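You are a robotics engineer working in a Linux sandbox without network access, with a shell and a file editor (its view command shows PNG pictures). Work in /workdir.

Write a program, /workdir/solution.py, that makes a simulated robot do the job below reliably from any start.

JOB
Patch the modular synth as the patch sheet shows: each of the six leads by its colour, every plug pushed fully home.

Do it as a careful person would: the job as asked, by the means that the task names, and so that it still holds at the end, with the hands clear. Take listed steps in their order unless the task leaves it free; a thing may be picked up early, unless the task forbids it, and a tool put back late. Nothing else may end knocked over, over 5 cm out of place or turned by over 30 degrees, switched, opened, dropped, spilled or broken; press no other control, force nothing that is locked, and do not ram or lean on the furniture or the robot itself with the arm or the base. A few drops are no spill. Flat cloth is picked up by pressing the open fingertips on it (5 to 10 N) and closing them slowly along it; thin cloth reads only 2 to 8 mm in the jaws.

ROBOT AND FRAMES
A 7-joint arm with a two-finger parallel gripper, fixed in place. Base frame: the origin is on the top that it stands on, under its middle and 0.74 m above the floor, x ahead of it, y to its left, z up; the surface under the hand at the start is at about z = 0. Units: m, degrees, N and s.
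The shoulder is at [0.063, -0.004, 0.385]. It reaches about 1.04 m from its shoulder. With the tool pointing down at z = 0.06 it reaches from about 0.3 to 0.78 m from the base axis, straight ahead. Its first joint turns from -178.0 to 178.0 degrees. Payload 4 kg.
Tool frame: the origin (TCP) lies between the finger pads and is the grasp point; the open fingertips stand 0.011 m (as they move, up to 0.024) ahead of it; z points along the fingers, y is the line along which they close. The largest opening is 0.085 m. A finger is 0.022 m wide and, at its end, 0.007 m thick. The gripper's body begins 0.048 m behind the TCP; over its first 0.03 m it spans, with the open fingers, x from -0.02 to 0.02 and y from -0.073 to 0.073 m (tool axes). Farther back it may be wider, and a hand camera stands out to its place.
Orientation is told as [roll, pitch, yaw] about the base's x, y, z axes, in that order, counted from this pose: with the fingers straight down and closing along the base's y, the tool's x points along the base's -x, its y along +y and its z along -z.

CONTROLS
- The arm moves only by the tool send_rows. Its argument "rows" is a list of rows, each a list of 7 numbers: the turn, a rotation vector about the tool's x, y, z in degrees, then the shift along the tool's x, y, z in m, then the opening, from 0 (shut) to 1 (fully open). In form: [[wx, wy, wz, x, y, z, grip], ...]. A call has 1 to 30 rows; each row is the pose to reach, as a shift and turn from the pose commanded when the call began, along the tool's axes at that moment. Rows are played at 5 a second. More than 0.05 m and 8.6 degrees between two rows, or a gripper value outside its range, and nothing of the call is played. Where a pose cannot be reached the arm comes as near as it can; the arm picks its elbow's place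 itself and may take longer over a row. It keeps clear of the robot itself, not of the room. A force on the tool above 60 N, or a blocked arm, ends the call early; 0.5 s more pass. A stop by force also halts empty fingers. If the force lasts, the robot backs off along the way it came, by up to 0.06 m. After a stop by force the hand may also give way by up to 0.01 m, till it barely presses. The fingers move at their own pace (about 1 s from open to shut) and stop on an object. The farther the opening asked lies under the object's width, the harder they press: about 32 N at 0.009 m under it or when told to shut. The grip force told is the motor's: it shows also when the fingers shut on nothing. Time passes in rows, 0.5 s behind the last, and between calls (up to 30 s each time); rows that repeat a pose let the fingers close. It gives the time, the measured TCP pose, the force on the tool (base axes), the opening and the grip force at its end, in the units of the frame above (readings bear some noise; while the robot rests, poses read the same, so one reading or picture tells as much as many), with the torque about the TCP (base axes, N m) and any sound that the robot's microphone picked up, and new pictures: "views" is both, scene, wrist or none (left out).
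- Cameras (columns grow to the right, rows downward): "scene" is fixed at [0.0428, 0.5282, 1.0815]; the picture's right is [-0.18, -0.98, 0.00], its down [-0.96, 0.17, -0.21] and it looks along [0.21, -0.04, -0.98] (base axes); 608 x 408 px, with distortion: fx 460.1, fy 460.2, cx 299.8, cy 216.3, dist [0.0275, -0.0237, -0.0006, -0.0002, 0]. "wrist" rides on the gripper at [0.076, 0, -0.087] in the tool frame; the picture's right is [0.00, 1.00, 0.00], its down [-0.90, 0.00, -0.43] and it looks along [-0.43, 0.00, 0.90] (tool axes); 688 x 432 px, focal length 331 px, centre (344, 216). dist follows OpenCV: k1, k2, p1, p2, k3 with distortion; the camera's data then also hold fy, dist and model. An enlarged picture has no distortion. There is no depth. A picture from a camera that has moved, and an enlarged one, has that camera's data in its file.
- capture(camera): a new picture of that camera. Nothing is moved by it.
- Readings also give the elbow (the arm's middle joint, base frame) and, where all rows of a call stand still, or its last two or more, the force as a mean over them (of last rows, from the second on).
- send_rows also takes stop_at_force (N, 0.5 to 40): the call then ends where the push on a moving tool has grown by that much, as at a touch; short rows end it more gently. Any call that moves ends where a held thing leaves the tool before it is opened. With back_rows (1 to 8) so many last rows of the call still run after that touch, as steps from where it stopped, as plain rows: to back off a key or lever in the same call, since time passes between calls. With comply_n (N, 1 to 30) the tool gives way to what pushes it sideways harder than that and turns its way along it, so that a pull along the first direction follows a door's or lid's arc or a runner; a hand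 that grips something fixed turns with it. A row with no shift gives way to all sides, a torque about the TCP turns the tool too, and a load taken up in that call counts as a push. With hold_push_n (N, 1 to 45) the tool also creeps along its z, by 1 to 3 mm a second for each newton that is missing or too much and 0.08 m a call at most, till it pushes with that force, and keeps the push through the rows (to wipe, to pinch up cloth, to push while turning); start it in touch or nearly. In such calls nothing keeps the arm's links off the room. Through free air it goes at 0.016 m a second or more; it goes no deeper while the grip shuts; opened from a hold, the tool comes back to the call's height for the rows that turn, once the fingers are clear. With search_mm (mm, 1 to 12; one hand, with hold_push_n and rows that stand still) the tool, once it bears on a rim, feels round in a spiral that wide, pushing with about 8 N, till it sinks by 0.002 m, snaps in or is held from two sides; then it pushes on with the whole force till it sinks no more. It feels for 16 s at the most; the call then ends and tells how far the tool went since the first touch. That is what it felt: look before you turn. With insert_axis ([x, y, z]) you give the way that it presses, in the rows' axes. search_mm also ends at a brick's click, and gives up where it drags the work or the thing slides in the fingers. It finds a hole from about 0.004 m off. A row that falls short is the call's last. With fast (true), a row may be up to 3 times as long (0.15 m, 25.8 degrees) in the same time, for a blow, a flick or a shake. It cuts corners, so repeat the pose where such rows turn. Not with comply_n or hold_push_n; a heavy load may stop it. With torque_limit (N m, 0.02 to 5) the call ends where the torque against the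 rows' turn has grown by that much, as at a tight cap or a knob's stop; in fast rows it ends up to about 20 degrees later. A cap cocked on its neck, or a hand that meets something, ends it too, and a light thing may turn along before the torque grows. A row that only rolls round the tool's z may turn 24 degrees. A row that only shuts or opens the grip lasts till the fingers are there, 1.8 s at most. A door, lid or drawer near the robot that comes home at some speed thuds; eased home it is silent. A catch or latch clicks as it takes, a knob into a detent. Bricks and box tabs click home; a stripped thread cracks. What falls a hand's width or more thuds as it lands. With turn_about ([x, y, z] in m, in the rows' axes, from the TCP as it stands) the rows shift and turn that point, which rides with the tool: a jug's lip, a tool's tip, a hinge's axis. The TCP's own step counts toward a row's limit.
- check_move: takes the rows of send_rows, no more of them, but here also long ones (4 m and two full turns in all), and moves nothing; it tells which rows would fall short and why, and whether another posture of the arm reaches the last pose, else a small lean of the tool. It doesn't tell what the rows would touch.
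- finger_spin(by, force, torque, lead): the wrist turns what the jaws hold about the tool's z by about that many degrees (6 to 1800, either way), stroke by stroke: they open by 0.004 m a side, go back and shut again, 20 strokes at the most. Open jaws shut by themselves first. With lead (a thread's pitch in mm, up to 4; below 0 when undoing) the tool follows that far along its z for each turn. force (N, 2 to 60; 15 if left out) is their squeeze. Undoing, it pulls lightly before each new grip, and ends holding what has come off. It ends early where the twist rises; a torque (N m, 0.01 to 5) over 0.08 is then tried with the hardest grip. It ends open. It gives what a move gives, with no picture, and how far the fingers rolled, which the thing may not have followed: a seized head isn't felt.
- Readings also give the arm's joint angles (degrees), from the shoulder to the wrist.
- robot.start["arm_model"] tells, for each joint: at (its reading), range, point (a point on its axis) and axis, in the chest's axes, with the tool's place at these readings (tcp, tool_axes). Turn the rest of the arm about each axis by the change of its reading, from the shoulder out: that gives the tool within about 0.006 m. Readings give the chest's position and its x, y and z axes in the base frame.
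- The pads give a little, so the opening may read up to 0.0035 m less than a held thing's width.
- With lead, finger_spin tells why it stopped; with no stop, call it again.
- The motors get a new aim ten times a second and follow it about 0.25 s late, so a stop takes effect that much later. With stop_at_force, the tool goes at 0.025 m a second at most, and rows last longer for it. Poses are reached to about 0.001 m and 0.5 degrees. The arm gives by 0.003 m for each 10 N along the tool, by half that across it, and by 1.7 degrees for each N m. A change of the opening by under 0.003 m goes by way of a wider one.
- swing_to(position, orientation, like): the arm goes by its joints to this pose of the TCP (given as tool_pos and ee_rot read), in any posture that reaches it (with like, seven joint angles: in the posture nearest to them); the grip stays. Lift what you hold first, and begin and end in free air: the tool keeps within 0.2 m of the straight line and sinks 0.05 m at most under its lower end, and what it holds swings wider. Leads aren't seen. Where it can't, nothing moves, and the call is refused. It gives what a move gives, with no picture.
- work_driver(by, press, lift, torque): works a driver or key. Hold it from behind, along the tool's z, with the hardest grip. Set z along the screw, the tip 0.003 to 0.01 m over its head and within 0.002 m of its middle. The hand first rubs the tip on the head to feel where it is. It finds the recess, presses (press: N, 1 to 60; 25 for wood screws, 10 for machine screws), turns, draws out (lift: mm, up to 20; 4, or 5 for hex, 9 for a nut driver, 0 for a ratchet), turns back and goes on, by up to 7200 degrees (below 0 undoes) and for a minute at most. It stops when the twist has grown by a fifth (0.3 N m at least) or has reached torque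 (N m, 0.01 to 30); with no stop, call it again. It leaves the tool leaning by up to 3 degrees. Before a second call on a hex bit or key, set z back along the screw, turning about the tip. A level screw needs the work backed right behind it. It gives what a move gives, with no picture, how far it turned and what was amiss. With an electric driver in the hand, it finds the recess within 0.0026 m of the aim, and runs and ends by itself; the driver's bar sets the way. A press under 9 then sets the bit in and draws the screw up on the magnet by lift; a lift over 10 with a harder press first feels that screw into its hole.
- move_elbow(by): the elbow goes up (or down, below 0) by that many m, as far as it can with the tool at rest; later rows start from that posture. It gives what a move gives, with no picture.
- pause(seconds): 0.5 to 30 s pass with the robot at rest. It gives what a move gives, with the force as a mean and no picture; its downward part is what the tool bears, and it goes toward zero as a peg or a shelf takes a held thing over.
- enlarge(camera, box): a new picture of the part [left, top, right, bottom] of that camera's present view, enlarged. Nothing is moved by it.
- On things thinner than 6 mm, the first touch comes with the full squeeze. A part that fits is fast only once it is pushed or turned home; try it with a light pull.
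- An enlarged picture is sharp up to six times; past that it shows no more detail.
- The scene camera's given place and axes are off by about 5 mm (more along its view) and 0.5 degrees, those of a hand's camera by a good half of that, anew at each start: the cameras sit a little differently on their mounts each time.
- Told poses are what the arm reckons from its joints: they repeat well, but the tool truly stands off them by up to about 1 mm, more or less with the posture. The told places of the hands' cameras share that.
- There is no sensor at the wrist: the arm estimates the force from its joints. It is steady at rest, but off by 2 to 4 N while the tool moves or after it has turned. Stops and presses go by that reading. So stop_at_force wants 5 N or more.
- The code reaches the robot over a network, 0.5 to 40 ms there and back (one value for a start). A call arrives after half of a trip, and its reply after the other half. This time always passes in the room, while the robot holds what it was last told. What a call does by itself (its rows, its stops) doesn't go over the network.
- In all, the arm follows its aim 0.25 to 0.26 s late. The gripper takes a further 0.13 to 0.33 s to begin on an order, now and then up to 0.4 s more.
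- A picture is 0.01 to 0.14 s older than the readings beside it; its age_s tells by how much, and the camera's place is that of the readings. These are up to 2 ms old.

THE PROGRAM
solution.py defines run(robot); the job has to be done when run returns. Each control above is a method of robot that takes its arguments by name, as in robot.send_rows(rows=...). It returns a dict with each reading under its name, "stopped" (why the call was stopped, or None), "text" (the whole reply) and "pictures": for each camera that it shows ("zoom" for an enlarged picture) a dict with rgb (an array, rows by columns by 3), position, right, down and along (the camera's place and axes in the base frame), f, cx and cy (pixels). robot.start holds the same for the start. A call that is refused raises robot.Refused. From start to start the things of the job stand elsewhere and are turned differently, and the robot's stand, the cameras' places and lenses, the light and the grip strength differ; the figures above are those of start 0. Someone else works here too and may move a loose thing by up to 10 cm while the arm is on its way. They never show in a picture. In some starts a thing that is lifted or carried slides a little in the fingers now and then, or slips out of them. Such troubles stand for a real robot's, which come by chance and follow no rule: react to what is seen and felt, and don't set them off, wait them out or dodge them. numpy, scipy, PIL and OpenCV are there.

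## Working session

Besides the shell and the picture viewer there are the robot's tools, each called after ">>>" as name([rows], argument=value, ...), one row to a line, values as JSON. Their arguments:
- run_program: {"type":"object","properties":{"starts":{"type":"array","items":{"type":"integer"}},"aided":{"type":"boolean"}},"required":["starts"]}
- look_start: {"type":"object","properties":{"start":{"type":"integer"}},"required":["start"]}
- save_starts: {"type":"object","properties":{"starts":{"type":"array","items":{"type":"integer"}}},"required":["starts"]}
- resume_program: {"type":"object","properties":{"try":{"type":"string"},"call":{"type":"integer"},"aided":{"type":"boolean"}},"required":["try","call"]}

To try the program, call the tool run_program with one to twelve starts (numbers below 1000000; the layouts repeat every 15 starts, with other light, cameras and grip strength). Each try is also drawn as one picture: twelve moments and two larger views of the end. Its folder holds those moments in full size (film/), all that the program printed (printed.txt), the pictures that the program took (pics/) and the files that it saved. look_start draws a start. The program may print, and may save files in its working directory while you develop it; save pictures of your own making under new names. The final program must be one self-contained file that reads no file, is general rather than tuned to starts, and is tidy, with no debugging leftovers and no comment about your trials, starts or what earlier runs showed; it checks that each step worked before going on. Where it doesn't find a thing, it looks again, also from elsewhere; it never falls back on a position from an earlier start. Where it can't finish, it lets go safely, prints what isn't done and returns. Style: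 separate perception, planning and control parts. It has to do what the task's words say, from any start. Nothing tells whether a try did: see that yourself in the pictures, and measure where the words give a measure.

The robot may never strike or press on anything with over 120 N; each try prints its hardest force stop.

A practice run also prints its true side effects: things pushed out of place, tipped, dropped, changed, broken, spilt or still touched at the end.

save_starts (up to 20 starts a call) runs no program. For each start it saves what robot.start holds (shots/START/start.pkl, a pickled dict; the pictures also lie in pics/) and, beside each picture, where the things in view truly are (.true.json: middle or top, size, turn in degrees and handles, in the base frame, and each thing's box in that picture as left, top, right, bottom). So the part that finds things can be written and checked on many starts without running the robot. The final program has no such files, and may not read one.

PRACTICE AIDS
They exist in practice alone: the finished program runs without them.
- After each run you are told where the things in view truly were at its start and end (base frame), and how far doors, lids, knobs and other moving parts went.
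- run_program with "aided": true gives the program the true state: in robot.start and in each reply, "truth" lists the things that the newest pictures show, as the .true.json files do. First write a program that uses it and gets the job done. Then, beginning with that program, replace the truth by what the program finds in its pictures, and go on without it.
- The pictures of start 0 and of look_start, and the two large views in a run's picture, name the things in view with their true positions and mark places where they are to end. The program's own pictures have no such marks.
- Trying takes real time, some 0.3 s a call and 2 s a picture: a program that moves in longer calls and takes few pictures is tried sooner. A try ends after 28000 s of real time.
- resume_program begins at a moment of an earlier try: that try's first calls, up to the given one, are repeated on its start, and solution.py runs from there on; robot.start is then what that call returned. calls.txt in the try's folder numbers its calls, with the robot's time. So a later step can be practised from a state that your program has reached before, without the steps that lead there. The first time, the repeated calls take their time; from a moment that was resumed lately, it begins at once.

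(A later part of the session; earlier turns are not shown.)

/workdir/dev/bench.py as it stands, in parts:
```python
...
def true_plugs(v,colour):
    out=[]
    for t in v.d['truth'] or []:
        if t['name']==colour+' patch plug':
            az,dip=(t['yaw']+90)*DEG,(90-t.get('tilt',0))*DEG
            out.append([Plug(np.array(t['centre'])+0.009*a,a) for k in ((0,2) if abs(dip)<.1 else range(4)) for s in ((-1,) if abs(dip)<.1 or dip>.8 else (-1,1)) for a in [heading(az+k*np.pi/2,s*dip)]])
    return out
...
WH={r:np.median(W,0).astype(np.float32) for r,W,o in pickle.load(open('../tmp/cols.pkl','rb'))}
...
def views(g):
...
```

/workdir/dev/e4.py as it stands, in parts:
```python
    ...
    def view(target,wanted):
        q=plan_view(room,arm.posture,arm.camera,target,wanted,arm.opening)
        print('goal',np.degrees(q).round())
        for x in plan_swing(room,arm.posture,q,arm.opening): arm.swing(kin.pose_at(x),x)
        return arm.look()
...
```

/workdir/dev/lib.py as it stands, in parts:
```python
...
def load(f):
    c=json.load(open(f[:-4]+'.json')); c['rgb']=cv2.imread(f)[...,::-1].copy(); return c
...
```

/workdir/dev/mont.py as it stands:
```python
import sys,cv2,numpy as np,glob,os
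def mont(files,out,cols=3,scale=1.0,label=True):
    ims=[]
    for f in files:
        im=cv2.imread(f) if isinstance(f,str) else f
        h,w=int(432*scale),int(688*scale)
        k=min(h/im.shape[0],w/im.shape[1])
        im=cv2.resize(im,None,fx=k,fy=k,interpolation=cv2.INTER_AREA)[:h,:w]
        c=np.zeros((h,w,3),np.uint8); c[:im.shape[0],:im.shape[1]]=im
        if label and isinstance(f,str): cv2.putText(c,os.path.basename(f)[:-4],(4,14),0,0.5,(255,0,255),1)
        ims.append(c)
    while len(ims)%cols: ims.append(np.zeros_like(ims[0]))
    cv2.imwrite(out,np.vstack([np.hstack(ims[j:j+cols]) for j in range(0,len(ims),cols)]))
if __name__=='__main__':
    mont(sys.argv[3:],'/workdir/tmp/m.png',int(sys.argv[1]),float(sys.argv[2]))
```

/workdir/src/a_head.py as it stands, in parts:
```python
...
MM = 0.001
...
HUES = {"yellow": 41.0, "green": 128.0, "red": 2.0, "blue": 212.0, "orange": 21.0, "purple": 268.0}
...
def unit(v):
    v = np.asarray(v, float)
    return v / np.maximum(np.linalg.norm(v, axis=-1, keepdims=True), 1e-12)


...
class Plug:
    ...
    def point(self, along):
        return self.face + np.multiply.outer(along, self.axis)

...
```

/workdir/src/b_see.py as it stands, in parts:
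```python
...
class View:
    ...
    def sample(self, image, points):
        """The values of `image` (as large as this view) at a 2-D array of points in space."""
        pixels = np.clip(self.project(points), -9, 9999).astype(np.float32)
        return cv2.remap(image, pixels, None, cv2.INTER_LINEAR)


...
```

```bash
cd /workdir/dev; export OMP_NUM_THREADS=1 OPENBLAS_NUM_THREADS=1; cat lib.py; cat bshow.py; time python bench.py base
```

```text
import glob,json,pickle,time,sys,os
for f in sorted(glob.glob('/workdir/src/[a-y]_*.py')): exec(compile(open(f).read(),f,'exec'))
np.set_printoptions(precision=4,suppress=True,linewidth=170)
from mont import mont
def load(f):
    c=json.load(open(f[:-4]+'.json')); c['rgb']=cv2.imread(f)[...,::-1].copy(); return c
def bgr(v): return np.ascontiguousarray((v.rgb[...,::-1]*255).astype(np.uint8))
def poly(im,v,P,col=(0,255,0),closed=False): cv2.polylines(im,[(v.project(np.array(P,float))*16).clip(-1e6,1e6).astype(np.int32)],closed,col,1,cv2.LINE_AA,4)
CAMERA=Pose(np.array([0.0757,0,-0.0873]),Rotation.from_matrix(np.array([[0,1,0],[-.9032,0,-.4293],[-.4293,0,.9032]]).T).as_matrix())
def wview(f,mount=np.zeros(6),w=0.02):
    v=View(load(f),np.array(mount)); R=v.told.R@CAMERA.R.T; v.tool=Pose(v.told.p-R@CAMERA.p,R)
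    if w is not None: v.mask_fingers(v.tool,w)
    return v
def drawplug(im,v,p,col=(255,0,255)):
    side=unit(np.cross(p.axis,p.face-v.camera.p))
    pts=[(14,0),(0,0),(0,5.5),(-23,5.5),(-25,3.5),(-32,2.7),(-32,-2.7),(-25,-3.5),(-23,-5.5),(0,-5.5),(0,0)]
    poly(im,v,[p.point(a*MM)+side*r*MM for a,r in pts],col)
def lview(f,mount=None):
    d=pickle.load(open(f[:-4]+'.pkl','rb')); p=dict(d['pic'],rgb=cv2.imread(f[:-4]+'.png')[...,::-1].copy())
    v=View(p,d['mount'] if mount is None else mount); v.mask_fingers(Pose(*d['tool']),d['width']); v.d=d; v.S=Pose(*d['synth']); return v
def true_plugs(v,colour):
    out=[]
    for t in v.d['truth'] or []:
        if t['name']==colour+' patch plug':
            az,dip=(t['yaw']+90)*DEG,(90-t.get('tilt',0))*DEG
            out.append([Plug(np.array(t['centre'])+0.009*a,a) for a in (heading(az,-dip),-heading(az,-dip))])
    return out
import sys; A=sys.argv[1:]; sys.argv=sys.argv[:1]+['x']+[a for a in A if a.endswith('.py')]
from bench import *
R=pickle.load(open(f'../tmp/bench_{A[0]}.pkl','rb')); ims=[]
for key in A[1:]:
    for r in [r for r in R if key in r['f']+r['c']][:1]:
        for v in views(r['g']):
            im=np.ascontiguousarray((v.rgb[...,::-1].clip(0,1)*255).astype(np.uint8)); m=cv2.cvtColor((colour_map(v,r['c']).clip(0,1)*255).astype(np.uint8),cv2.COLOR_GRAY2BGR)
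            for f,a,s in r['P'][:2]: drawplug(m,v,Plug(f,a))
            for p in true_plugs(v,r['c']): cv2.circle(im,tuple(v.project(p[0].middle).clip(-999,999).astype(int).tolist()),50,(0,255,0))
            cv2.putText(im,r['f']+r['c'],(5,25),0,.9,(255,0,255),2); ims+=[im,m]
mont(ims,'../tmp/m.png',4,0.66)
find_leads 19 missed 2 score pct [0.29 0.3  0.32 0.41] err [2.1 3.  3.3] ang [ 1.8  8.  11.1] false [0.   0.19 0.26 0.29] n>.22 2
advance 80 missed 11 score pct [0.16 0.19 0.24 0.38] err [1.7 3.6 7.9] ang [ 4.2 12.8 28.8] false [0.   0.21 0.26 0.28] n>.22 12
look_at_plug 115 missed 3 score pct [0.17 0.21 0.36 0.48] err [1.5 2.8 7.2] ang [ 1.3  7.7 20.8] false [0.   0.09 0.22 0.25] n>.22 3
  017_start9/v170 look blue  true 0.20 1.9mm 4deg false 0.00
  019_start2315/v054 adva orange  true None false 0.00
  019_start3426/v250 adva red  true 0.38 0.5mm 2deg false 0.28
  024_start311/v298 adva red  true 0.36 4.0mm 6deg false 0.27
  027_start403/v064 adva orange  true None false 0.00
  027_start403/v070 adva orange  true 0.18 2.5mm 2deg false 0.00
  027_start403/v078 adva orange  true None false 0.10
  027_start403/v087 adva orange  true None false 0.16
  027_start403/v103 look orange  true 0.22 1.6mm 1deg false 0.00
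  027_start403/v127 adva orange  true 0.24 2.6mm 13deg false 0.00
  032_start1043/v020 find orange  true None false 0.23
  032_start1043/v090 adva orange  true None false 0.00
  032_start1043/v096 adva orange  true None false 0.00
  032_start1043/v105 adva orange  true None false 0.22
  032_start1043/v066 look red other true None false 0.23
  032_start1043/v125 look red other true None false 0.25
  032_start51112/v061 look orange  true 0.37 0.9mm 1deg false 0.23
  032_start51144/v021 find orange  true None false 0.29
  032_start51144/v028 look orange  true None false 0.16
  032_start51144/v038 adva orange  true None false 0.26
  032_start51144/v045 look orange  true None false 0.20
  032_start51144/v055 adva orange  true 0.19 7.7mm 23deg false 0.22
  032_start51144/v061 adva orange  true None false 0.26
  032_start51144/v068 look orange  true None false 0.22
  032_start51144/v082 adva orange  true 0.24 6.1mm 29deg false 0.24
  032_start51144/v089 look orange  true 0.18 7.2mm 21deg false 0.21
  032_start51144/v099 adva orange  true 0.16 7.9mm 14deg false 0.24
  032_start51144/v105 adva orange  true None false 0.25
  032_start51144/v111 adva orange  true None false 0.22
  032_start51144/v306 look red  true 0.17 6.9mm 11deg false 0.00
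  032_start51144/v317 adva red  true 0.23 5.7mm 28deg false 0.24
  032_start51144/v324 look red  true 0.17 6.0mm 10deg false 0.00
  032_start51144/v335 adva red  true 0.22 7.1mm 8deg false 0.21
  032_start51144/v341 adva red  true 0.23 4.7mm 16deg false 0.17
  032_start51144/v455 adva green  true None false 0.23
  028_start51112/pics/109_zoom adva orange  true None false 0.00
  028_start51112/pics/116_zoom adva orange  true None false 0.00
real	1m50.892s
user	3m34.912s
sys	0m2.994s
```

```bash
cd /workdir/dev; export OMP_NUM_THREADS=1 OPENBLAS_NUM_THREADS=1; cat t_c9.py; python - <<'E'
import pickle,numpy as np
for r,W,o in pickle.load(open('../tmp/cols.pkl','rb')): print(r,np.median(W,0).round(3),type(o),len(o))
E
python bshow.py base 51144/v028 51144/v306 1043/v096 403/v087
```

```text
from lib import *
R=pickle.load(open('../tmp/cols.pkl','rb'))
COL=dict(red=(0,0,255),orange=(0,150,255),yellow=(0,200,200),green=(0,180,0),blue=(255,80,0),purple=(200,0,160))
ims=[]
for wb in (0,1):
    im=np.full((520,1500,3),255,np.uint8)
    def X(h): h=(h+30)%360-30; return int(np.interp(h,(-30,70,330),(0,900,1499)))
    for h in [*range(-20,71,10),*range(90,330,20)]: cv2.line(im,(X(h),0),(X(h),500),(220,220,220)); cv2.putText(im,str(h),(X(h)-10,515),0,.4,(0,0,0))
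    for s in range(0,11): cv2.line(im,(0,500-s*50),(1500,500-s*50),(220,220,220))
    for r,W,o in R:
        rgb=np.array([x[2:] for x in o],np.float32)/(np.median(W,0).astype(np.float32) if wb else 1)
        hsv=cv2.cvtColor(rgb[None],cv2.COLOR_RGB2HSV)[0]
        for x,(h,s,v) in zip(o,hsv):
            if v>0.2: cv2.circle(im,(X(h),int(500-500*s)),1 if '511' not in r else 2,COL[x[0]],-1 if '51144' not in r else 1)
    ims.append(im)
cv2.imwrite('../tmp/m.png',np.vstack(ims))
../runs/016_start1 [1.008 0.995 0.997] <class 'list'> 630
../runs/016_start6 [1.041 0.992 0.967] <class 'list'> 498
../runs/017_start11 [0.987 1.001 1.011] <class 'list'> 522
../runs/017_start12 [1.017 0.998 0.985] <class 'list'> 786
../runs/017_start14 [0.997 0.998 1.005] <class 'list'> 792
../runs/017_start3 [1.009 0.995 0.996] <class 'list'> 528
../runs/017_start5 [1.016 0.989 0.994] <class 'list'> 402
../runs/017_start9 [1.002 1.002 0.996] <class 'list'> 522
../runs/018_start107 [0.984 1.01  1.005] <class 'list'> 390
../runs/018_start109 [1.005 0.999 0.996] <class 'list'> 480
../runs/018_start112 [0.99  1.002 1.007] <class 'list'> 498
../runs/018_start113 [0.98  0.996 1.023] <class 'list'> 462
../runs/018_start115 [0.995 1.004 1.   ] <class 'list'> 426
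../runs/018_start117 [1.002 0.989 1.009] <class 'list'> 486
../runs/018_start118 [0.991 0.998 1.011] <class 'list'> 576
../runs/018_start119 [0.984 0.998 1.018] <class 'list'> 474
../runs/019_start1204 [1.017 0.994 0.989] <class 'list'> 432
../runs/019_start208 [0.998 0.997 1.005] <class 'list'> 714
../runs/019_start212 [1.09  0.984 0.926] <class 'list'> 414
../runs/019_start213 [1.036 0.997 0.967] <class 'list'> 786
../runs/019_start2315 [0.966 1.013 1.022] <class 'list'> 636
../runs/019_start3426 [1.044 0.987 0.969] <class 'list'> 540
../runs/019_start4537 [0.924 1.01  1.066] <class 'list'> 546
../runs/019_start5648 [1.017 0.995 0.987] <class 'list'> 438
../runs/023_start208 [0.997 0.997 1.006] <class 'list'> 390
../runs/023_start213 [1.036 0.997 0.967] <class 'list'> 630
../runs/023_start2315 [0.965 1.013 1.022] <class 'list'> 594
../runs/023_start3426 [1.044 0.987 0.969] <class 'list'> 456
../runs/023_start6762 [1.026 0.989 0.986] <class 'list'> 420
../runs/023_start7870 [1.003 1.    0.997] <class 'list'> 522
../runs/024_start300 [1.037 1.    0.964] <class 'list'> 558
../runs/024_start301 [0.977 1.    1.023] <class 'list'> 876
../runs/024_start305 [0.996 0.991 1.013] <class 'list'> 1290
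../runs/024_start309 [0.94  1.014 1.046] <class 'list'> 882
../runs/024_start311 [1.022 0.995 0.983] <class 'list'> 732
../runs/024_start314 [1.007 0.997 0.996] <class 'list'> 648
../runs/026_start9005 [0.97  1.003 1.027] <class 'list'> 510
../runs/026_start9007 [0.994 0.995 1.011] <class 'list'> 516
../runs/026_start9010 [0.997 0.997 1.005] <class 'list'> 498
../runs/026_start9013 [1.041 0.993 0.966] <class 'list'> 474
../runs/026_start9104 [0.964 1.012 1.024] <class 'list'> 642
../runs/026_start9116 [1.047 0.988 0.965] <class 'list'> 474
../runs/027_start305 [0.996 0.991 1.013] <class 'list'> 726
../runs/027_start402 [0.963 1.003 1.033] <class 'list'> 726
../runs/027_start403 [0.999 0.991 1.01 ] <class 'list'> 756
../runs/027_start404 [0.991 1.001 1.007] <class 'list'> 720
../runs/027_start406 [0.983 1.    1.017] <class 'list'> 708
../runs/027_start408 [0.981 0.997 1.022] <class 'list'> 1188
../runs/032_start1020 [1.054 0.985 0.961] <class 'list'> 594
../runs/032_start1025 [0.959 1.008 1.033] <class 'list'> 474
../runs/032_start1035 [0.982 0.999 1.018] <class 'list'> 528
../runs/032_start1037 [1.012 0.997 0.991] <class 'list'> 432
../runs/032_start1043 [0.987 0.984 1.029] <class 'list'> 864
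../runs/032_start1050 [1.001 1.012 0.988] <class 'list'> 516
../runs/032_start51112 [0.967 1.    1.033] <class 'list'> 498
../runs/032_start51144 [1.02  0.999 0.981] <class 'list'> 1674
```

View /workdir/tmp/m.png

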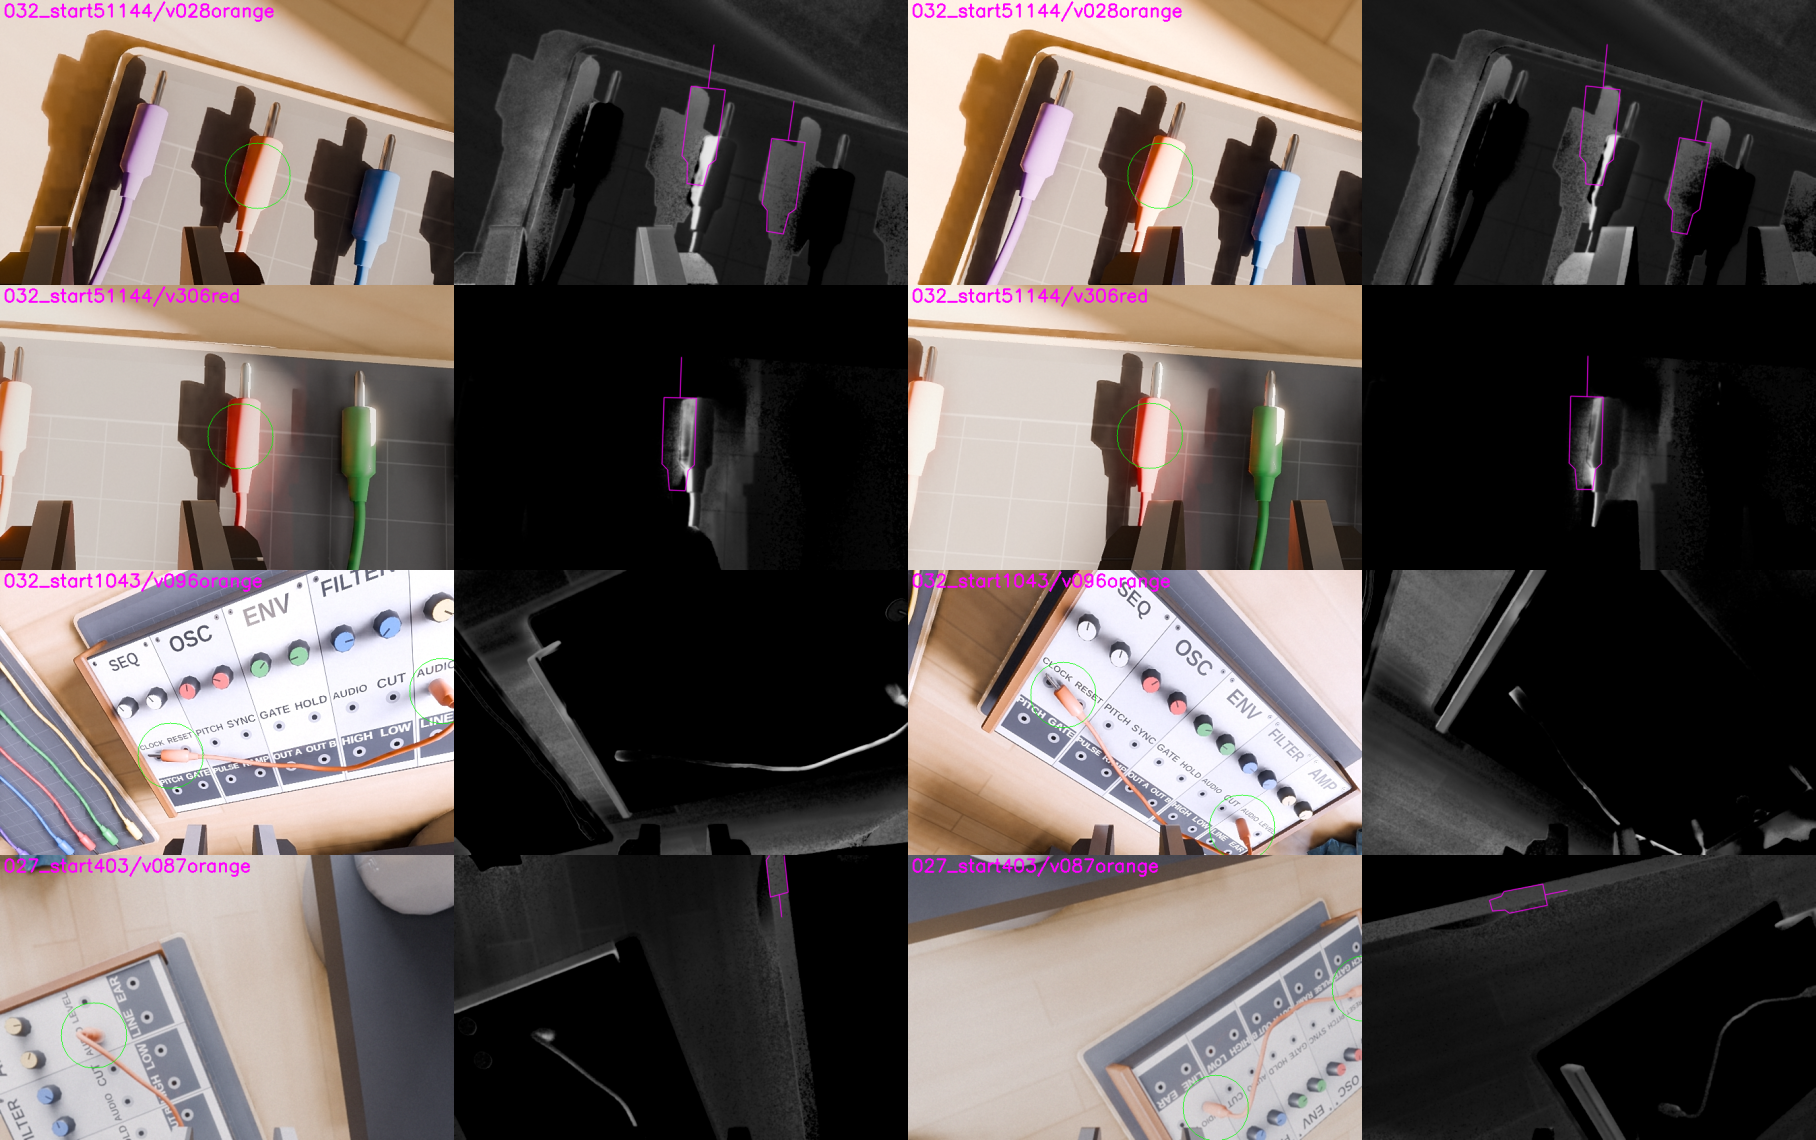

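```bash
cd /workdir/dev; export OMP_NUM_THREADS=1 OPENBLAS_NUM_THREADS=1; cat t_c8.py; cat > t_c10.py <<'E'
from lib import *
R=pickle.load(open('../tmp/cols.pkl','rb'))
COL=dict(red=(0,0,255),orange=(0,150,255),yellow=(0,200,200),green=(0,180,0),blue=(255,80,0),purple=(200,0,160))
N=np.array([x[0] for r,W,o in R for x in o]); RGB=np.array([x[2:] for r,W,o in R for x in o],np.float32); WH=np.array([np.median(W,0) for r,W,o in R for x in o],np.float32); RUN=np.array([r for r,W,o in R for x in o])
def hc(rgb,wh,a,b,mode):
    if mode==1: x=rgb/wh; L=np.log((x+a)/(1+b-np.minimum(x,1.05)))
    elif mode==2: L=np.log((rgb/wh+a)/(1+b-rgb))
    elif mode==3: L=np.log((rgb+a)/(1+b-rgb))-np.log((.75*wh+a)/(1+b-.75*wh))
    else: L=np.log((rgb+a)/(1+b-rgb))
    L=(L+10).astype(np.float32)
    h=cv2.cvtColor(L[None],cv2.COLOR_RGB2HSV)[0,:,0]; return (h+30)%360-30,np.ptp(L,axis=1)
ok=(RGB.max(1)>.15)&(np.ptp(RGB,axis=1)>0.08)
if __name__=='__main__':
  for a,b in [(10,10),(.3,10),(.3,.3),(.3,.15),(.15,.15),(.15,.3),(.5,.2),(.08,.15)]:
    for mode in (0,1,3):
        h,c=hc(RGB,WH,a,b,mode)
        print(a,b,mode,' '.join('%s %s c%s'%(n[:1],np.percentile(h[ok&(N==n)],[3,50,97]).round().astype(int),(np.percentile(c[ok&(N==n)],[3,50,97])/np.median(c[ok&(N=='red')])).round(2)) for n in('red','orange','yellow','blue')))
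E
python t_c10.py
```

```text
from lib import *
from multiprocessing import Pool
cv2.setNumThreads(1)
def one(run):
    fs=sorted(glob.glob(f'{run}/v*.pkl'),key=lambda f:int(f.split('/v')[-1][:-4]))[:140]
    D=[pickle.load(open(f,'rb')) for f in fs]
    k=next(i for i,d in enumerate(D) if 'find_leads' in d['stack']); S=Pose(*D[k]['synth']); mount=D[k]['mount']
    pts=plane_grid(S,(0,0.25),(0.025,0.07),0.003)
    W=[np.median(lview(f,mount).sample(lview(f).rgb,pts),(0,1)) for f,d in zip(fs[:k],D) if 'measure_synth' in d['stack']]
    W=np.array([w/w.mean() for w in W]); out=[]
    for f,d in zip(fs,D):
        if d['stack'][-1] in ('find_leads','look_at_plug','advance'):
            v=lview(f)
            for c in HUES:
                for p,_ in true_plugs(v,c):
                    if abs(p.axis[2])>0.2 and abs(p.axis[2])<0.98: continue
                    ce=p.point(-.009); side=unit(np.cross(p.axis,ce-v.camera.p))
                    P=np.array([[ce+a*MM*p.axis+b*MM*side for a in (-4,4) for b in (-3,0,3)]])
                    if v.sample(v.visible,P).min()>0.99: out+=[(c,f,*x) for x in v.sample(cv2.GaussianBlur(v.rgb,(0,0),.7),P)[0]]
    return run,W,out
runs=[r for r in sorted(glob.glob('../runs/0[123]*')) if r[8:11] in('016','017','018','019','023','024','026','027','032')]
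R=Pool(2).map(one,runs); pickle.dump(R,open('../tmp/cols.pkl','wb'))
for r,W,o in R: print(r[8:],W.mean(0).round(3),np.ptp(W,axis=0).max().round(3),end=' | ')
10 10 0 r [-6  3  8] c[0.35 1.   1.56] o [11 20 40] c[0.34 1.02 1.63] y [32 40 49] c[0.24 0.75 1.55] b [  2 213 224] c[0.34 0.88 1.34]
10 10 1 r [-5  3  7] c[0.35 1.   1.56] o [14 20 34] c[0.35 1.03 1.63] y [36 39 46] c[0.28 0.74 1.55] b [  2 213 222] c[0.35 0.88 1.3 ]
10 10 3 r [-4  3  7] c[0.35 1.   1.56] o [14 20 39] c[0.35 1.03 1.64] y [35 40 46] c[0.28 0.74 1.56] b [  2 213 222] c[0.35 0.89 1.31]
0.3 10 0 r [-8  3 11] c[0.28 1.   1.94] o [13 24 42] c[0.27 0.99 2.03] y [33 42 51] c[0.17 0.64 2.  ] b [  3 210 222] c[0.32 0.9  1.59]
0.3 10 1 r [-6  4 10] c[0.28 1.   1.93] o [15 24 37] c[0.29 1.   2.03] y [37 41 50] c[0.2  0.63 2.  ] b [  3 210 220] c[0.31 0.9  1.58]
0.3 10 3 r [-5  4 10] c[0.28 1.   1.93] o [15 24 37] c[0.29 1.   2.04] y [37 42 50] c[0.2  0.62 2.  ] b [  3 209 220] c[0.31 0.9  1.58]
0.3 0.3 0 r [-7  3  9] c[0.37 1.   1.54] o [11 20 39] c[0.35 0.99 1.62] y [30 38 49] c[0.27 0.75 1.55] b [  2 214 224] c[0.35 0.86 1.29]
0.3 0.3 1 r [-5  3  8] c[0.37 1.   1.53] o [13 19 33] c[0.37 1.   1.62] y [34 38 47] c[0.31 0.75 1.54] b [  2 214 222] c[0.36 0.86 1.25]
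0.3 0.3 3 r [-4  3  8] c[0.37 1.   1.55] o [13 20 39] c[0.37 1.01 1.64] y [32 38 47] c[0.31 0.74 1.56] b [  3 213 222] c[0.35 0.87 1.26]
0.3 0.15 0 r [-7  2  8] c[0.4  1.   1.51] o [10 18 37] c[0.38 1.   1.55] y [28 37 49] c[0.31 0.79 1.45] b [  2 215 225] c[0.34 0.84 1.28]
0.3 0.15 1 r [-5  3  8] c[0.39 1.   1.49] o [12 18 32] c[0.38 1.   1.56] y [32 36 46] c[0.35 0.78 1.44] b [  2 215 222] c[0.35 0.84 1.21]
0.3 0.15 3 r [-4  3  8] c[0.4  1.   1.49] o [11 19 39] c[0.38 1.   1.56] y [30 37 46] c[0.35 0.78 1.46] b [  2 214 224] c[0.35 0.85 1.21]
0.15 0.15 0 r [-7  3 10] c[0.39 1.   1.53] o [10 19 37] c[0.36 0.98 1.62] y [28 37 49] c[0.29 0.76 1.56] b [  2 214 225] c[0.34 0.84 1.27]
0.15 0.15 1 r [-6  3  9] c[0.38 1.   1.53] o [12 19 33] c[0.37 0.99 1.62] y [32 37 48] c[0.33 0.75 1.56] b [  2 214 222] c[0.35 0.84 1.23]
0.15 0.15 3 r [-5  3  9] c[0.39 1.   1.53] o [12 19 39] c[0.37 0.99 1.64] y [31 38 48] c[0.33 0.74 1.56] b [  3 213 223] c[0.35 0.85 1.24]
0.15 0.3 0 r [-8  3 10] c[0.36 1.   1.65] o [11 20 39] c[0.34 0.98 1.75] y [30 39 50] c[0.25 0.72 1.7 ] b [  2 213 224] c[0.35 0.87 1.34]
0.15 0.3 1 r [-6  3 10] c[0.36 1.   1.64] o [13 20 34] c[0.36 0.99 1.76] y [34 38 48] c[0.29 0.71 1.7 ] b [  3 213 221] c[0.36 0.86 1.32]
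0.15 0.3 3 r [-5  3 10] c[0.36 1.   1.64] o [13 21 39] c[0.35 1.   1.76] y [33 39 48] c[0.29 0.71 1.71] b [  3 212 222] c[0.36 0.87 1.33]
0.5 0.2 0 r [-7  2  8] c[0.39 1.   1.51] o [10 18 38] c[0.38 1.   1.54] y [28 37 48] c[0.31 0.8  1.43] b [  2 215 225] c[0.34 0.85 1.29]
0.5 0.2 1 r [-5  3  7] c[0.39 1.   1.48] o [12 18 30] c[0.38 1.   1.54] y [32 37 45] c[0.35 0.79 1.42] b [  2 215 223] c[0.34 0.84 1.22]
0.5 0.2 3 r [-4  3  8] c[0.39 1.   1.48] o [12 18 39] c[0.38 1.01 1.55] y [31 37 45] c[0.36 0.79 1.43] b [  2 214 223] c[0.34 0.85 1.22]
0.08 0.15 0 r [-8  3 11] c[0.38 1.   1.63] o [10 20 37] c[0.35 0.96 1.74] y [28 38 50] c[0.27 0.73 1.69] b [  3 213 224] c[0.34 0.84 1.31]
0.08 0.15 1 r [-6  3 11] c[0.37 1.   1.63] o [12 20 36] c[0.36 0.97 1.74] y [32 37 49] c[0.31 0.72 1.7 ] b [  3 213 222] c[0.35 0.84 1.29]
0.08 0.15 3 r [-6  3 11] c[0.38 1.   1.63] o [12 20 39] c[0.36 0.98 1.76] y [31 38 49] c[0.32 0.72 1.71] b [  3 213 223] c[0.35 0.85 1.3 ]
```

```bash
cd /workdir/dev; export OMP_NUM_THREADS=1 OPENBLAS_NUM_THREADS=1; cat > t_c11.py <<'E'
import sys; sys.argv=sys.argv[:1]+['x']
from bench import *
R=pickle.load(open('../tmp/bench_base.pkl','rb'))
for key in ['51144/v028','51144/v306','1043/v096','403/v087','109_zoom']:
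    r=[r for r in R if key in r['f']][0]; v=views(r['g'])[1]
    w=WH[r['g'][0].replace('028_','032_')]
    for p in true_plugs(v,r['c']):
        p=p[0]; ce=p.point(-.009); side=unit(np.cross(p.axis,ce-v.camera.p))
        P=np.array([[ce+b*MM*side for b in (-12,-8,-4,-2,0,2,4,8,12)]])
        if v.sample(v.visible,P).min()<.9: continue
        x=v.sample(v.rgb,P); hsv=cv2.cvtColor(x/w,cv2.COLOR_RGB2HSV)[0]
        print(key,r['c'],' '.join('%s h%d'%((a*255).round().astype(int),h[0]) for a,h in zip(x[0],hsv)), 'top',np.percentile(v.rgb.max(-1),[99.5]).round(2))
E
python t_c11.py; python t_c9.py
```

```text
51144/v028 orange [214 200 191] h20 [216 196 187] h16 [255 244 235] h28 [255 243 234] h25 [255 236 225] h19 [255 219 206] h13 [188  67   6] h20 [72 36 25] h13 [64 41 34] h13 top [1.]
51144/v306 red [195 161 153] h7 [207 174 165] h9 [247 228 223] h2 [248 226 221] h0 [247 217 211] h3 [249 185 180] h1 [187  39   3] h11 [89 53 44] h10 [83 59 51] h14 top [0.98]
1043/v096 orange [241 239 253] h266 [228 227 242] h253 [211 114  74] h18 [251 174 147] h18 [254 191 177] h15 [255 196 183] h16 [254 190 173] h16 [224 222 238] h256 [251 250 254] h56 top [1.]
1043/v096 orange [249 248 255] h56 [249 246 254] h36 [195 131 119] h12 [197 120  99] h15 [193 112  88] h15 [191 114  94] h14 [184 129 122] h10 [248 246 255] h42 [248 247 255] h57 top [1.]
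109_zoom orange [224 233 237] h88 [216 222 228] h26 [236 179 154] h18 [235 195 182] h17 [236 198 187] h15 [238 197 185] h15 [226 182 166] h17 [214 220 226] h31 [224 230 237] h358 top [0.99]
```

View /workdir/tmp/m.png

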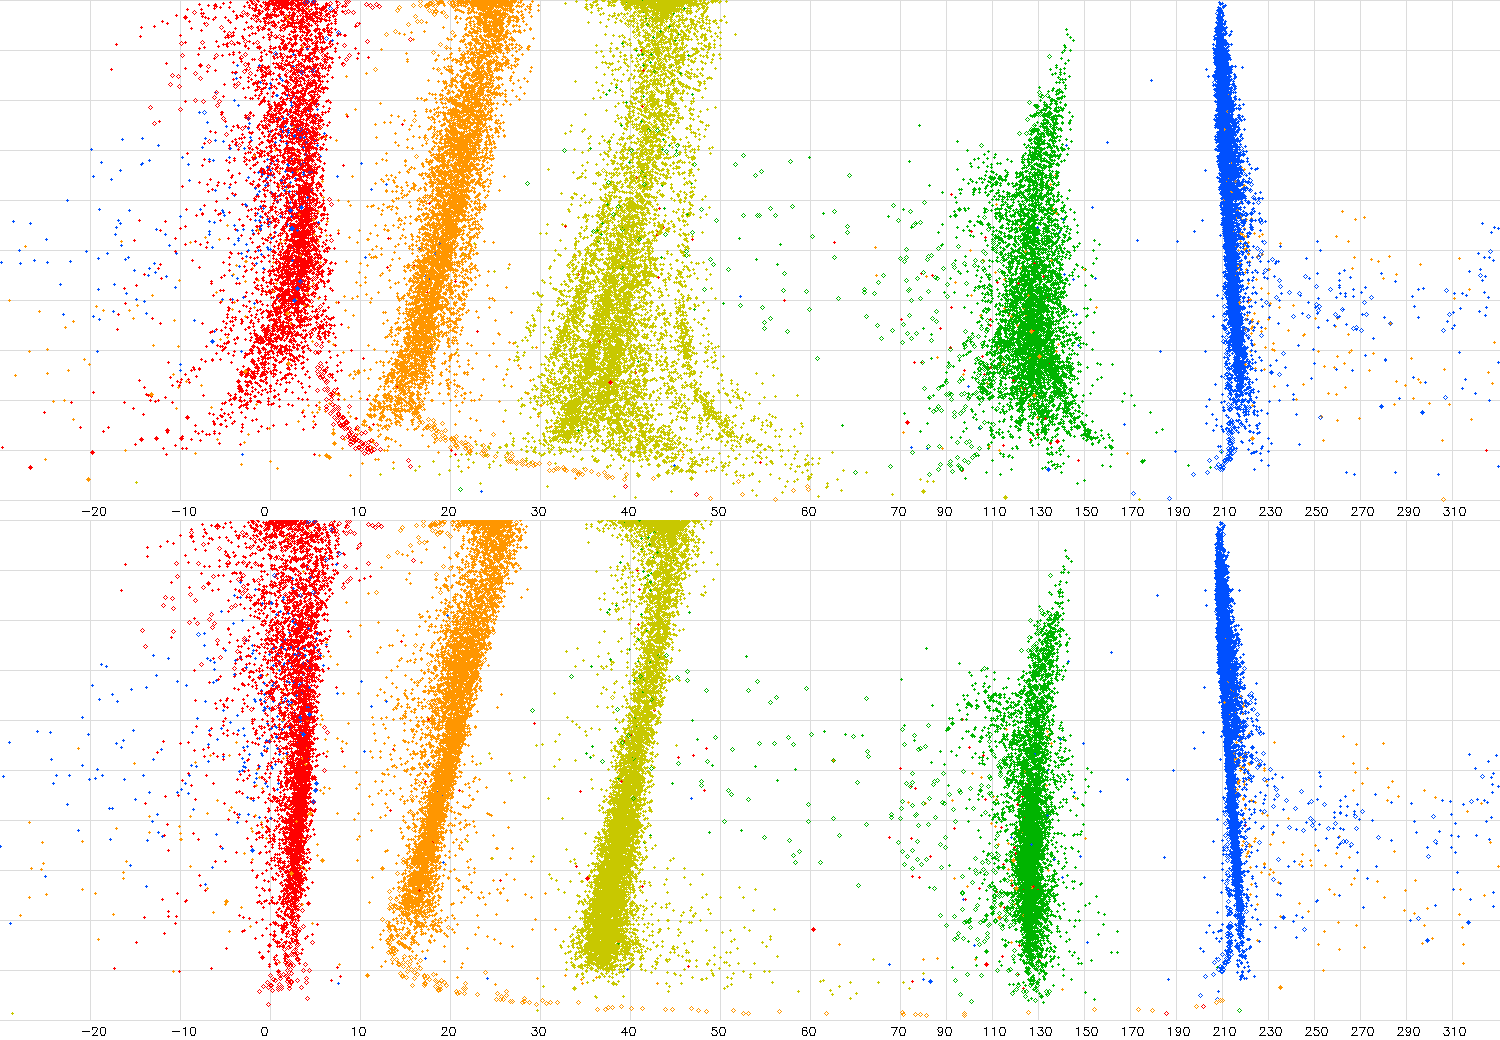

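```bash
cd /workdir/dev; export OMP_NUM_THREADS=1 OPENBLAS_NUM_THREADS=1; cat > va.py <<'E'
WB=True
LINES={"yellow": (35.5,44.5), "green": (125,135), "red": (2,3), "blue": (219,209), "orange": (13,25), "purple": (268,268)}
PA,PB,PK,PP=[float(x) for x in os.environ.get('P','0.06,0,0,1').split(',')]
def colour_map(view, colour):
    rgb = cv2.GaussianBlur(view.rgb, (0, 0), 0.7)
    hue, saturation, value = cv2.split(cv2.cvtColor(rgb, cv2.COLOR_RGB2HSV))
    pale,full=LINES[colour]
    off = (hue - pale-(full-pale)*saturation + 180) % 360 - 180
    others = (np.array([h for name, h in HUES.items() if name != colour]) - HUES[colour]) % 360
    leeway = np.where(off > 0, min(others.min(), 70), min(360 - others.max(), 70)) * 0.5
    chroma=saturation*value
    leeway=leeway*PP+PK/(chroma+0.02)
    headroom=np.maximum(1-(value-chroma),0)+0.02
    depth=np.maximum(chroma/(value+PA),PB*np.minimum(chroma/headroom,1)**2)
    return (depth * np.exp(-np.abs(off / leeway) ** 3)).astype(np.float32)
E
P=0.06,0,0,1 python bench.py a1 va.py;  P=0.2,0.7,0.3,0.85 python bench.py a2 va.py; P=0.2,0.7,0.3,0.85 python bshow.py a2 51144/v028 51144/v306 1043/v096 403/v087 va.py
```

```text
find_leads 19 missed 1 score pct [0.3  0.33 0.37 0.42] err [2.2 3.2 6.4] ang [1.8 6.9 7.8] false [0.   0.02 0.23 0.29] n>.22 1
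advance 80 missed 6 score pct [0.16 0.19 0.24 0.38] err [1.8 3.6 6.7] ang [ 4.1 11.5 28.2] false [0.   0.21 0.26 0.28] n>.22 11
look_at_plug 115 missed 2 score pct [0.17 0.2  0.37 0.48] err [1.5 2.8 8.1] ang [ 1.5  7.7 18.1] false [0.   0.1  0.18 0.22] n>.22 0
  017_start9/v170 look blue  true 0.20 1.9mm 4deg false 0.00
  019_start2315/v054 adva orange  true None false 0.00
  019_start3426/v250 adva red  true 0.37 0.5mm 2deg false 0.28
  023_start2315/v422 adva yellow  true 0.35 3.2mm 1deg false 0.22
  024_start311/v298 adva red  true 0.36 4.1mm 6deg false 0.27
  027_start403/v064 adva orange  true 0.19 2.3mm 1deg false 0.00
  027_start403/v070 adva orange  true 0.21 2.5mm 2deg false 0.00
  027_start403/v078 adva orange  true 0.16 1.4mm 2deg false 0.00
  027_start403/v087 adva orange  true None false 0.15
  032_start51144/v021 find orange  true None false 0.29
  032_start51144/v028 look orange  true None false 0.18
  032_start51144/v038 adva orange  true None false 0.26
  032_start51144/v045 look orange  true None false 0.20
  032_start51144/v055 adva orange  true 0.19 6.0mm 12deg false 0.25
  032_start51144/v061 adva orange  true None false 0.27
  032_start51144/v068 look orange  true 0.18 8.0mm 8deg false 0.22
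  032_start51144/v082 adva orange  true 0.25 5.3mm 15deg false 0.25
  032_start51144/v089 look orange  true 0.20 6.4mm 18deg false 0.21
  032_start51144/v099 adva orange  true 0.21 6.7mm 7deg false 0.21
  032_start51144/v105 adva orange  true 0.24 4.2mm 28deg false 0.26
  032_start51144/v111 adva orange  true None false 0.23
  032_start51144/v306 look red  true 0.17 8.1mm 13deg false 0.00
  032_start51144/v317 adva red  true None false 0.24
  032_start51144/v324 look red  true 0.18 6.6mm 14deg false 0.00
  032_start51144/v335 adva red  true None false 0.21
  032_start51144/v341 adva red  true 0.23 4.7mm 16deg false 0.00
  032_start51144/v455 adva green  true None false 0.22
  028_start51112/pics/116_zoom adva orange  true 0.18 2.0mm 22deg false 0.00
find_leads 19 missed 1 score pct [0.3  0.33 0.37 0.42] err [2.2 3.2 6.4] ang [1.8 6.9 7.8] false [0.   0.02 0.23 0.29] n>.22 1
advance 80 missed 6 score pct [0.16 0.19 0.24 0.38] err [1.8 3.6 6.7] ang [ 4.1 11.5 28.2] false [0.   0.21 0.26 0.28] n>.22 11
look_at_plug 115 missed 2 score pct [0.17 0.2  0.37 0.48] err [1.5 2.8 8.1] ang [ 1.5  7.7 18.1] false [0.   0.1  0.18 0.22] n>.22 0
  017_start9/v170 look blue  true 0.20 1.9mm 4deg false 0.00
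  019_start2315/v054 adva orange  true None false 0.00
  019_start3426/v250 adva red  true 0.37 0.5mm 2deg false 0.28
  023_start2315/v422 adva yellow  true 0.35 3.2mm 1deg false 0.22
  024_start311/v298 adva red  true 0.36 4.1mm 6deg false 0.27
  027_start403/v064 adva orange  true 0.19 2.3mm 1deg false 0.00
  027_start403/v070 adva orange  true 0.21 2.5mm 2deg false 0.00
  027_start403/v078 adva orange  true 0.16 1.4mm 2deg false 0.00
  027_start403/v087 adva orange  true None false 0.15
  032_start51144/v021 find orange  true None false 0.29
  032_start51144/v028 look orange  true None false 0.18
  032_start51144/v038 adva orange  true None false 0.26
  032_start51144/v045 look orange  true None false 0.20
  032_start51144/v055 adva orange  true 0.19 6.0mm 12deg false 0.25
  032_start51144/v061 adva orange  true None false 0.27
  032_start51144/v068 look orange  true 0.18 8.0mm 8deg false 0.22
  032_start51144/v082 adva orange  true 0.25 5.3mm 15deg false 0.25
  032_start51144/v089 look orange  true 0.20 6.4mm 18deg false 0.21
  032_start51144/v099 adva orange  true 0.21 6.7mm 7deg false 0.21
  032_start51144/v105 adva orange  true 0.24 4.2mm 28deg false 0.26
  032_start51144/v111 adva orange  true None false 0.23
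  032_start51144/v306 look red  true 0.17 8.1mm 13deg false 0.00
  032_start51144/v317 adva red  true None false 0.24
  032_start51144/v324 look red  true 0.18 6.6mm 14deg false 0.00
  032_start51144/v335 adva red  true None false 0.21
  032_start51144/v341 adva red  true 0.23 4.7mm 16deg false 0.00
  032_start51144/v455 adva green  true None false 0.22
  028_start51112/pics/116_zoom adva orange  true 0.18 2.0mm 22deg false 0.00
```

View /workdir/tmp/m.png

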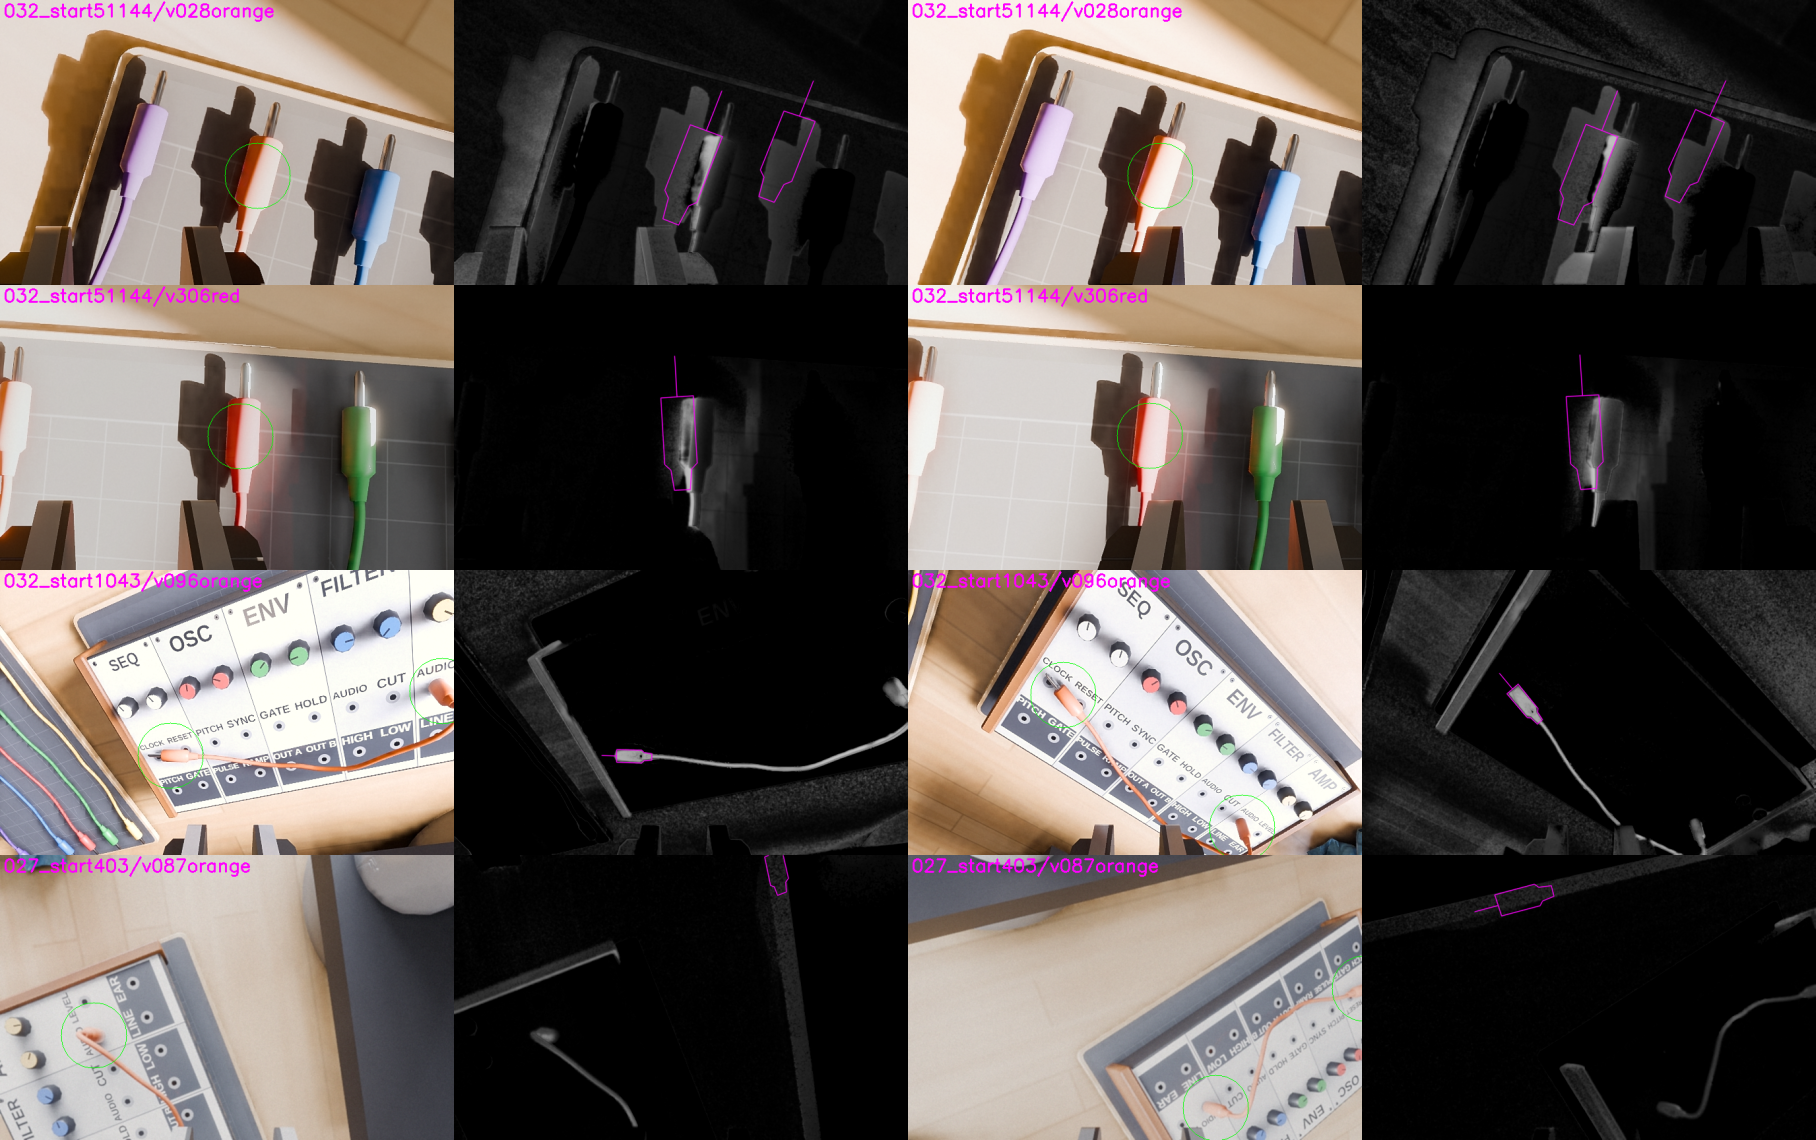

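```bash
cd /workdir/dev; export OMP_NUM_THREADS=1 OPENBLAS_NUM_THREADS=1; cat >> va.py <<'E'
import lib; lib.colour_map=colour_map
E
P=0.06,0,0,1 python bench.py a1 va.py | grep -v 51144;  P=0.2,0.7,0.3,0.85 python bench.py a2 va.py
```

```text
find_leads 19 missed 1 score pct [0.31 0.35 0.39 0.43] err [2.3 3.5 3.8] ang [2.3 4.9 7.3] false [0.   0.02 0.23 0.29] n>.22 1
advance 80 missed 9 score pct [0.11 0.2  0.3  0.38] err [1.5 3.1 4.7] ang [ 3.7  8.4 22.7] false [0.   0.22 0.26 0.32] n>.22 13
look_at_plug 115 missed 4 score pct [0.18 0.28 0.41 0.48] err [1.5 2.5 8.1] ang [ 1.3  7.5 20.9] false [0.   0.09 0.19 0.23] n>.22 1
  017_start9/v170 look blue  true 0.20 1.9mm 4deg false 0.00
  019_start2315/v054 adva orange  true None false 0.00
  019_start3426/v250 adva red  true 0.38 0.5mm 2deg false 0.28
  027_start403/v064 adva orange  true 0.20 2.2mm 1deg false 0.00
  027_start403/v070 adva orange  true 0.22 2.4mm 1deg false 0.00
  027_start403/v078 adva orange  true 0.17 1.4mm 2deg false 0.00
  027_start403/v087 adva orange  true 0.11 1.4mm 3deg false 0.00
  027_start408/v248 adva orange  true 0.28 0.6mm 2deg false 0.32
  027_start408/v601 adva orange other true None false 0.24
  032_start1043/v105 adva orange  true None false 0.25
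find_leads 19 missed 1 score pct [0.37 0.37 0.41 0.48] err [1.9 2.9 3.6] ang [ 2.3  8.  11.3] false [0.   0.02 0.2  0.26] n>.22 1
advance 80 missed 5 score pct [0.17 0.23 0.3  0.38] err [1.6 3.1 4.2] ang [ 3.4  9.  22.7] false [0.   0.2  0.24 0.28] n>.22 8
look_at_plug 115 missed 0 score pct [0.17 0.24 0.4  0.49] err [1.5 2.5 8. ] ang [ 1.3  6.8 15.6] false [0.   0.08 0.15 0.18] n>.22 0
  017_start9/v170 look blue  true 0.20 1.9mm 4deg false 0.00
  019_start2315/v054 adva orange  true None false 0.24
  019_start3426/v250 adva red  true 0.36 0.5mm 2deg false 0.28
  027_start403/v064 adva orange  true 0.21 2.2mm 1deg false 0.00
  027_start403/v070 adva orange  true 0.22 2.4mm 1deg false 0.00
  027_start403/v078 adva orange  true 0.17 1.3mm 2deg false 0.00
  027_start403/v087 adva orange  true None false 0.11
  032_start51144/v021 find orange  true None false 0.26
  032_start51144/v038 adva orange  true None false 0.20
  032_start51144/v045 look orange  true 0.21 2.2mm 6deg false 0.17
  032_start51144/v055 adva orange  true None false 0.20
  032_start51144/v061 adva orange  true 0.34 1.6mm 2deg false 0.25
  032_start51144/v082 adva orange  true 0.32 2.0mm 1deg false 0.22
  032_start51144/v099 adva orange  true 0.35 1.5mm 0deg false 0.23
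  032_start51144/v105 adva orange  true 0.33 1.3mm 1deg false 0.24
  032_start51144/v306 look red  true 0.17 6.3mm 6deg false 0.00
  032_start51144/v317 adva red  true 0.30 2.0mm 1deg false 0.22
  032_start51144/v324 look red  true 0.17 8.0mm 3deg false 0.00
  032_start51144/v335 adva red  true None false 0.25
```

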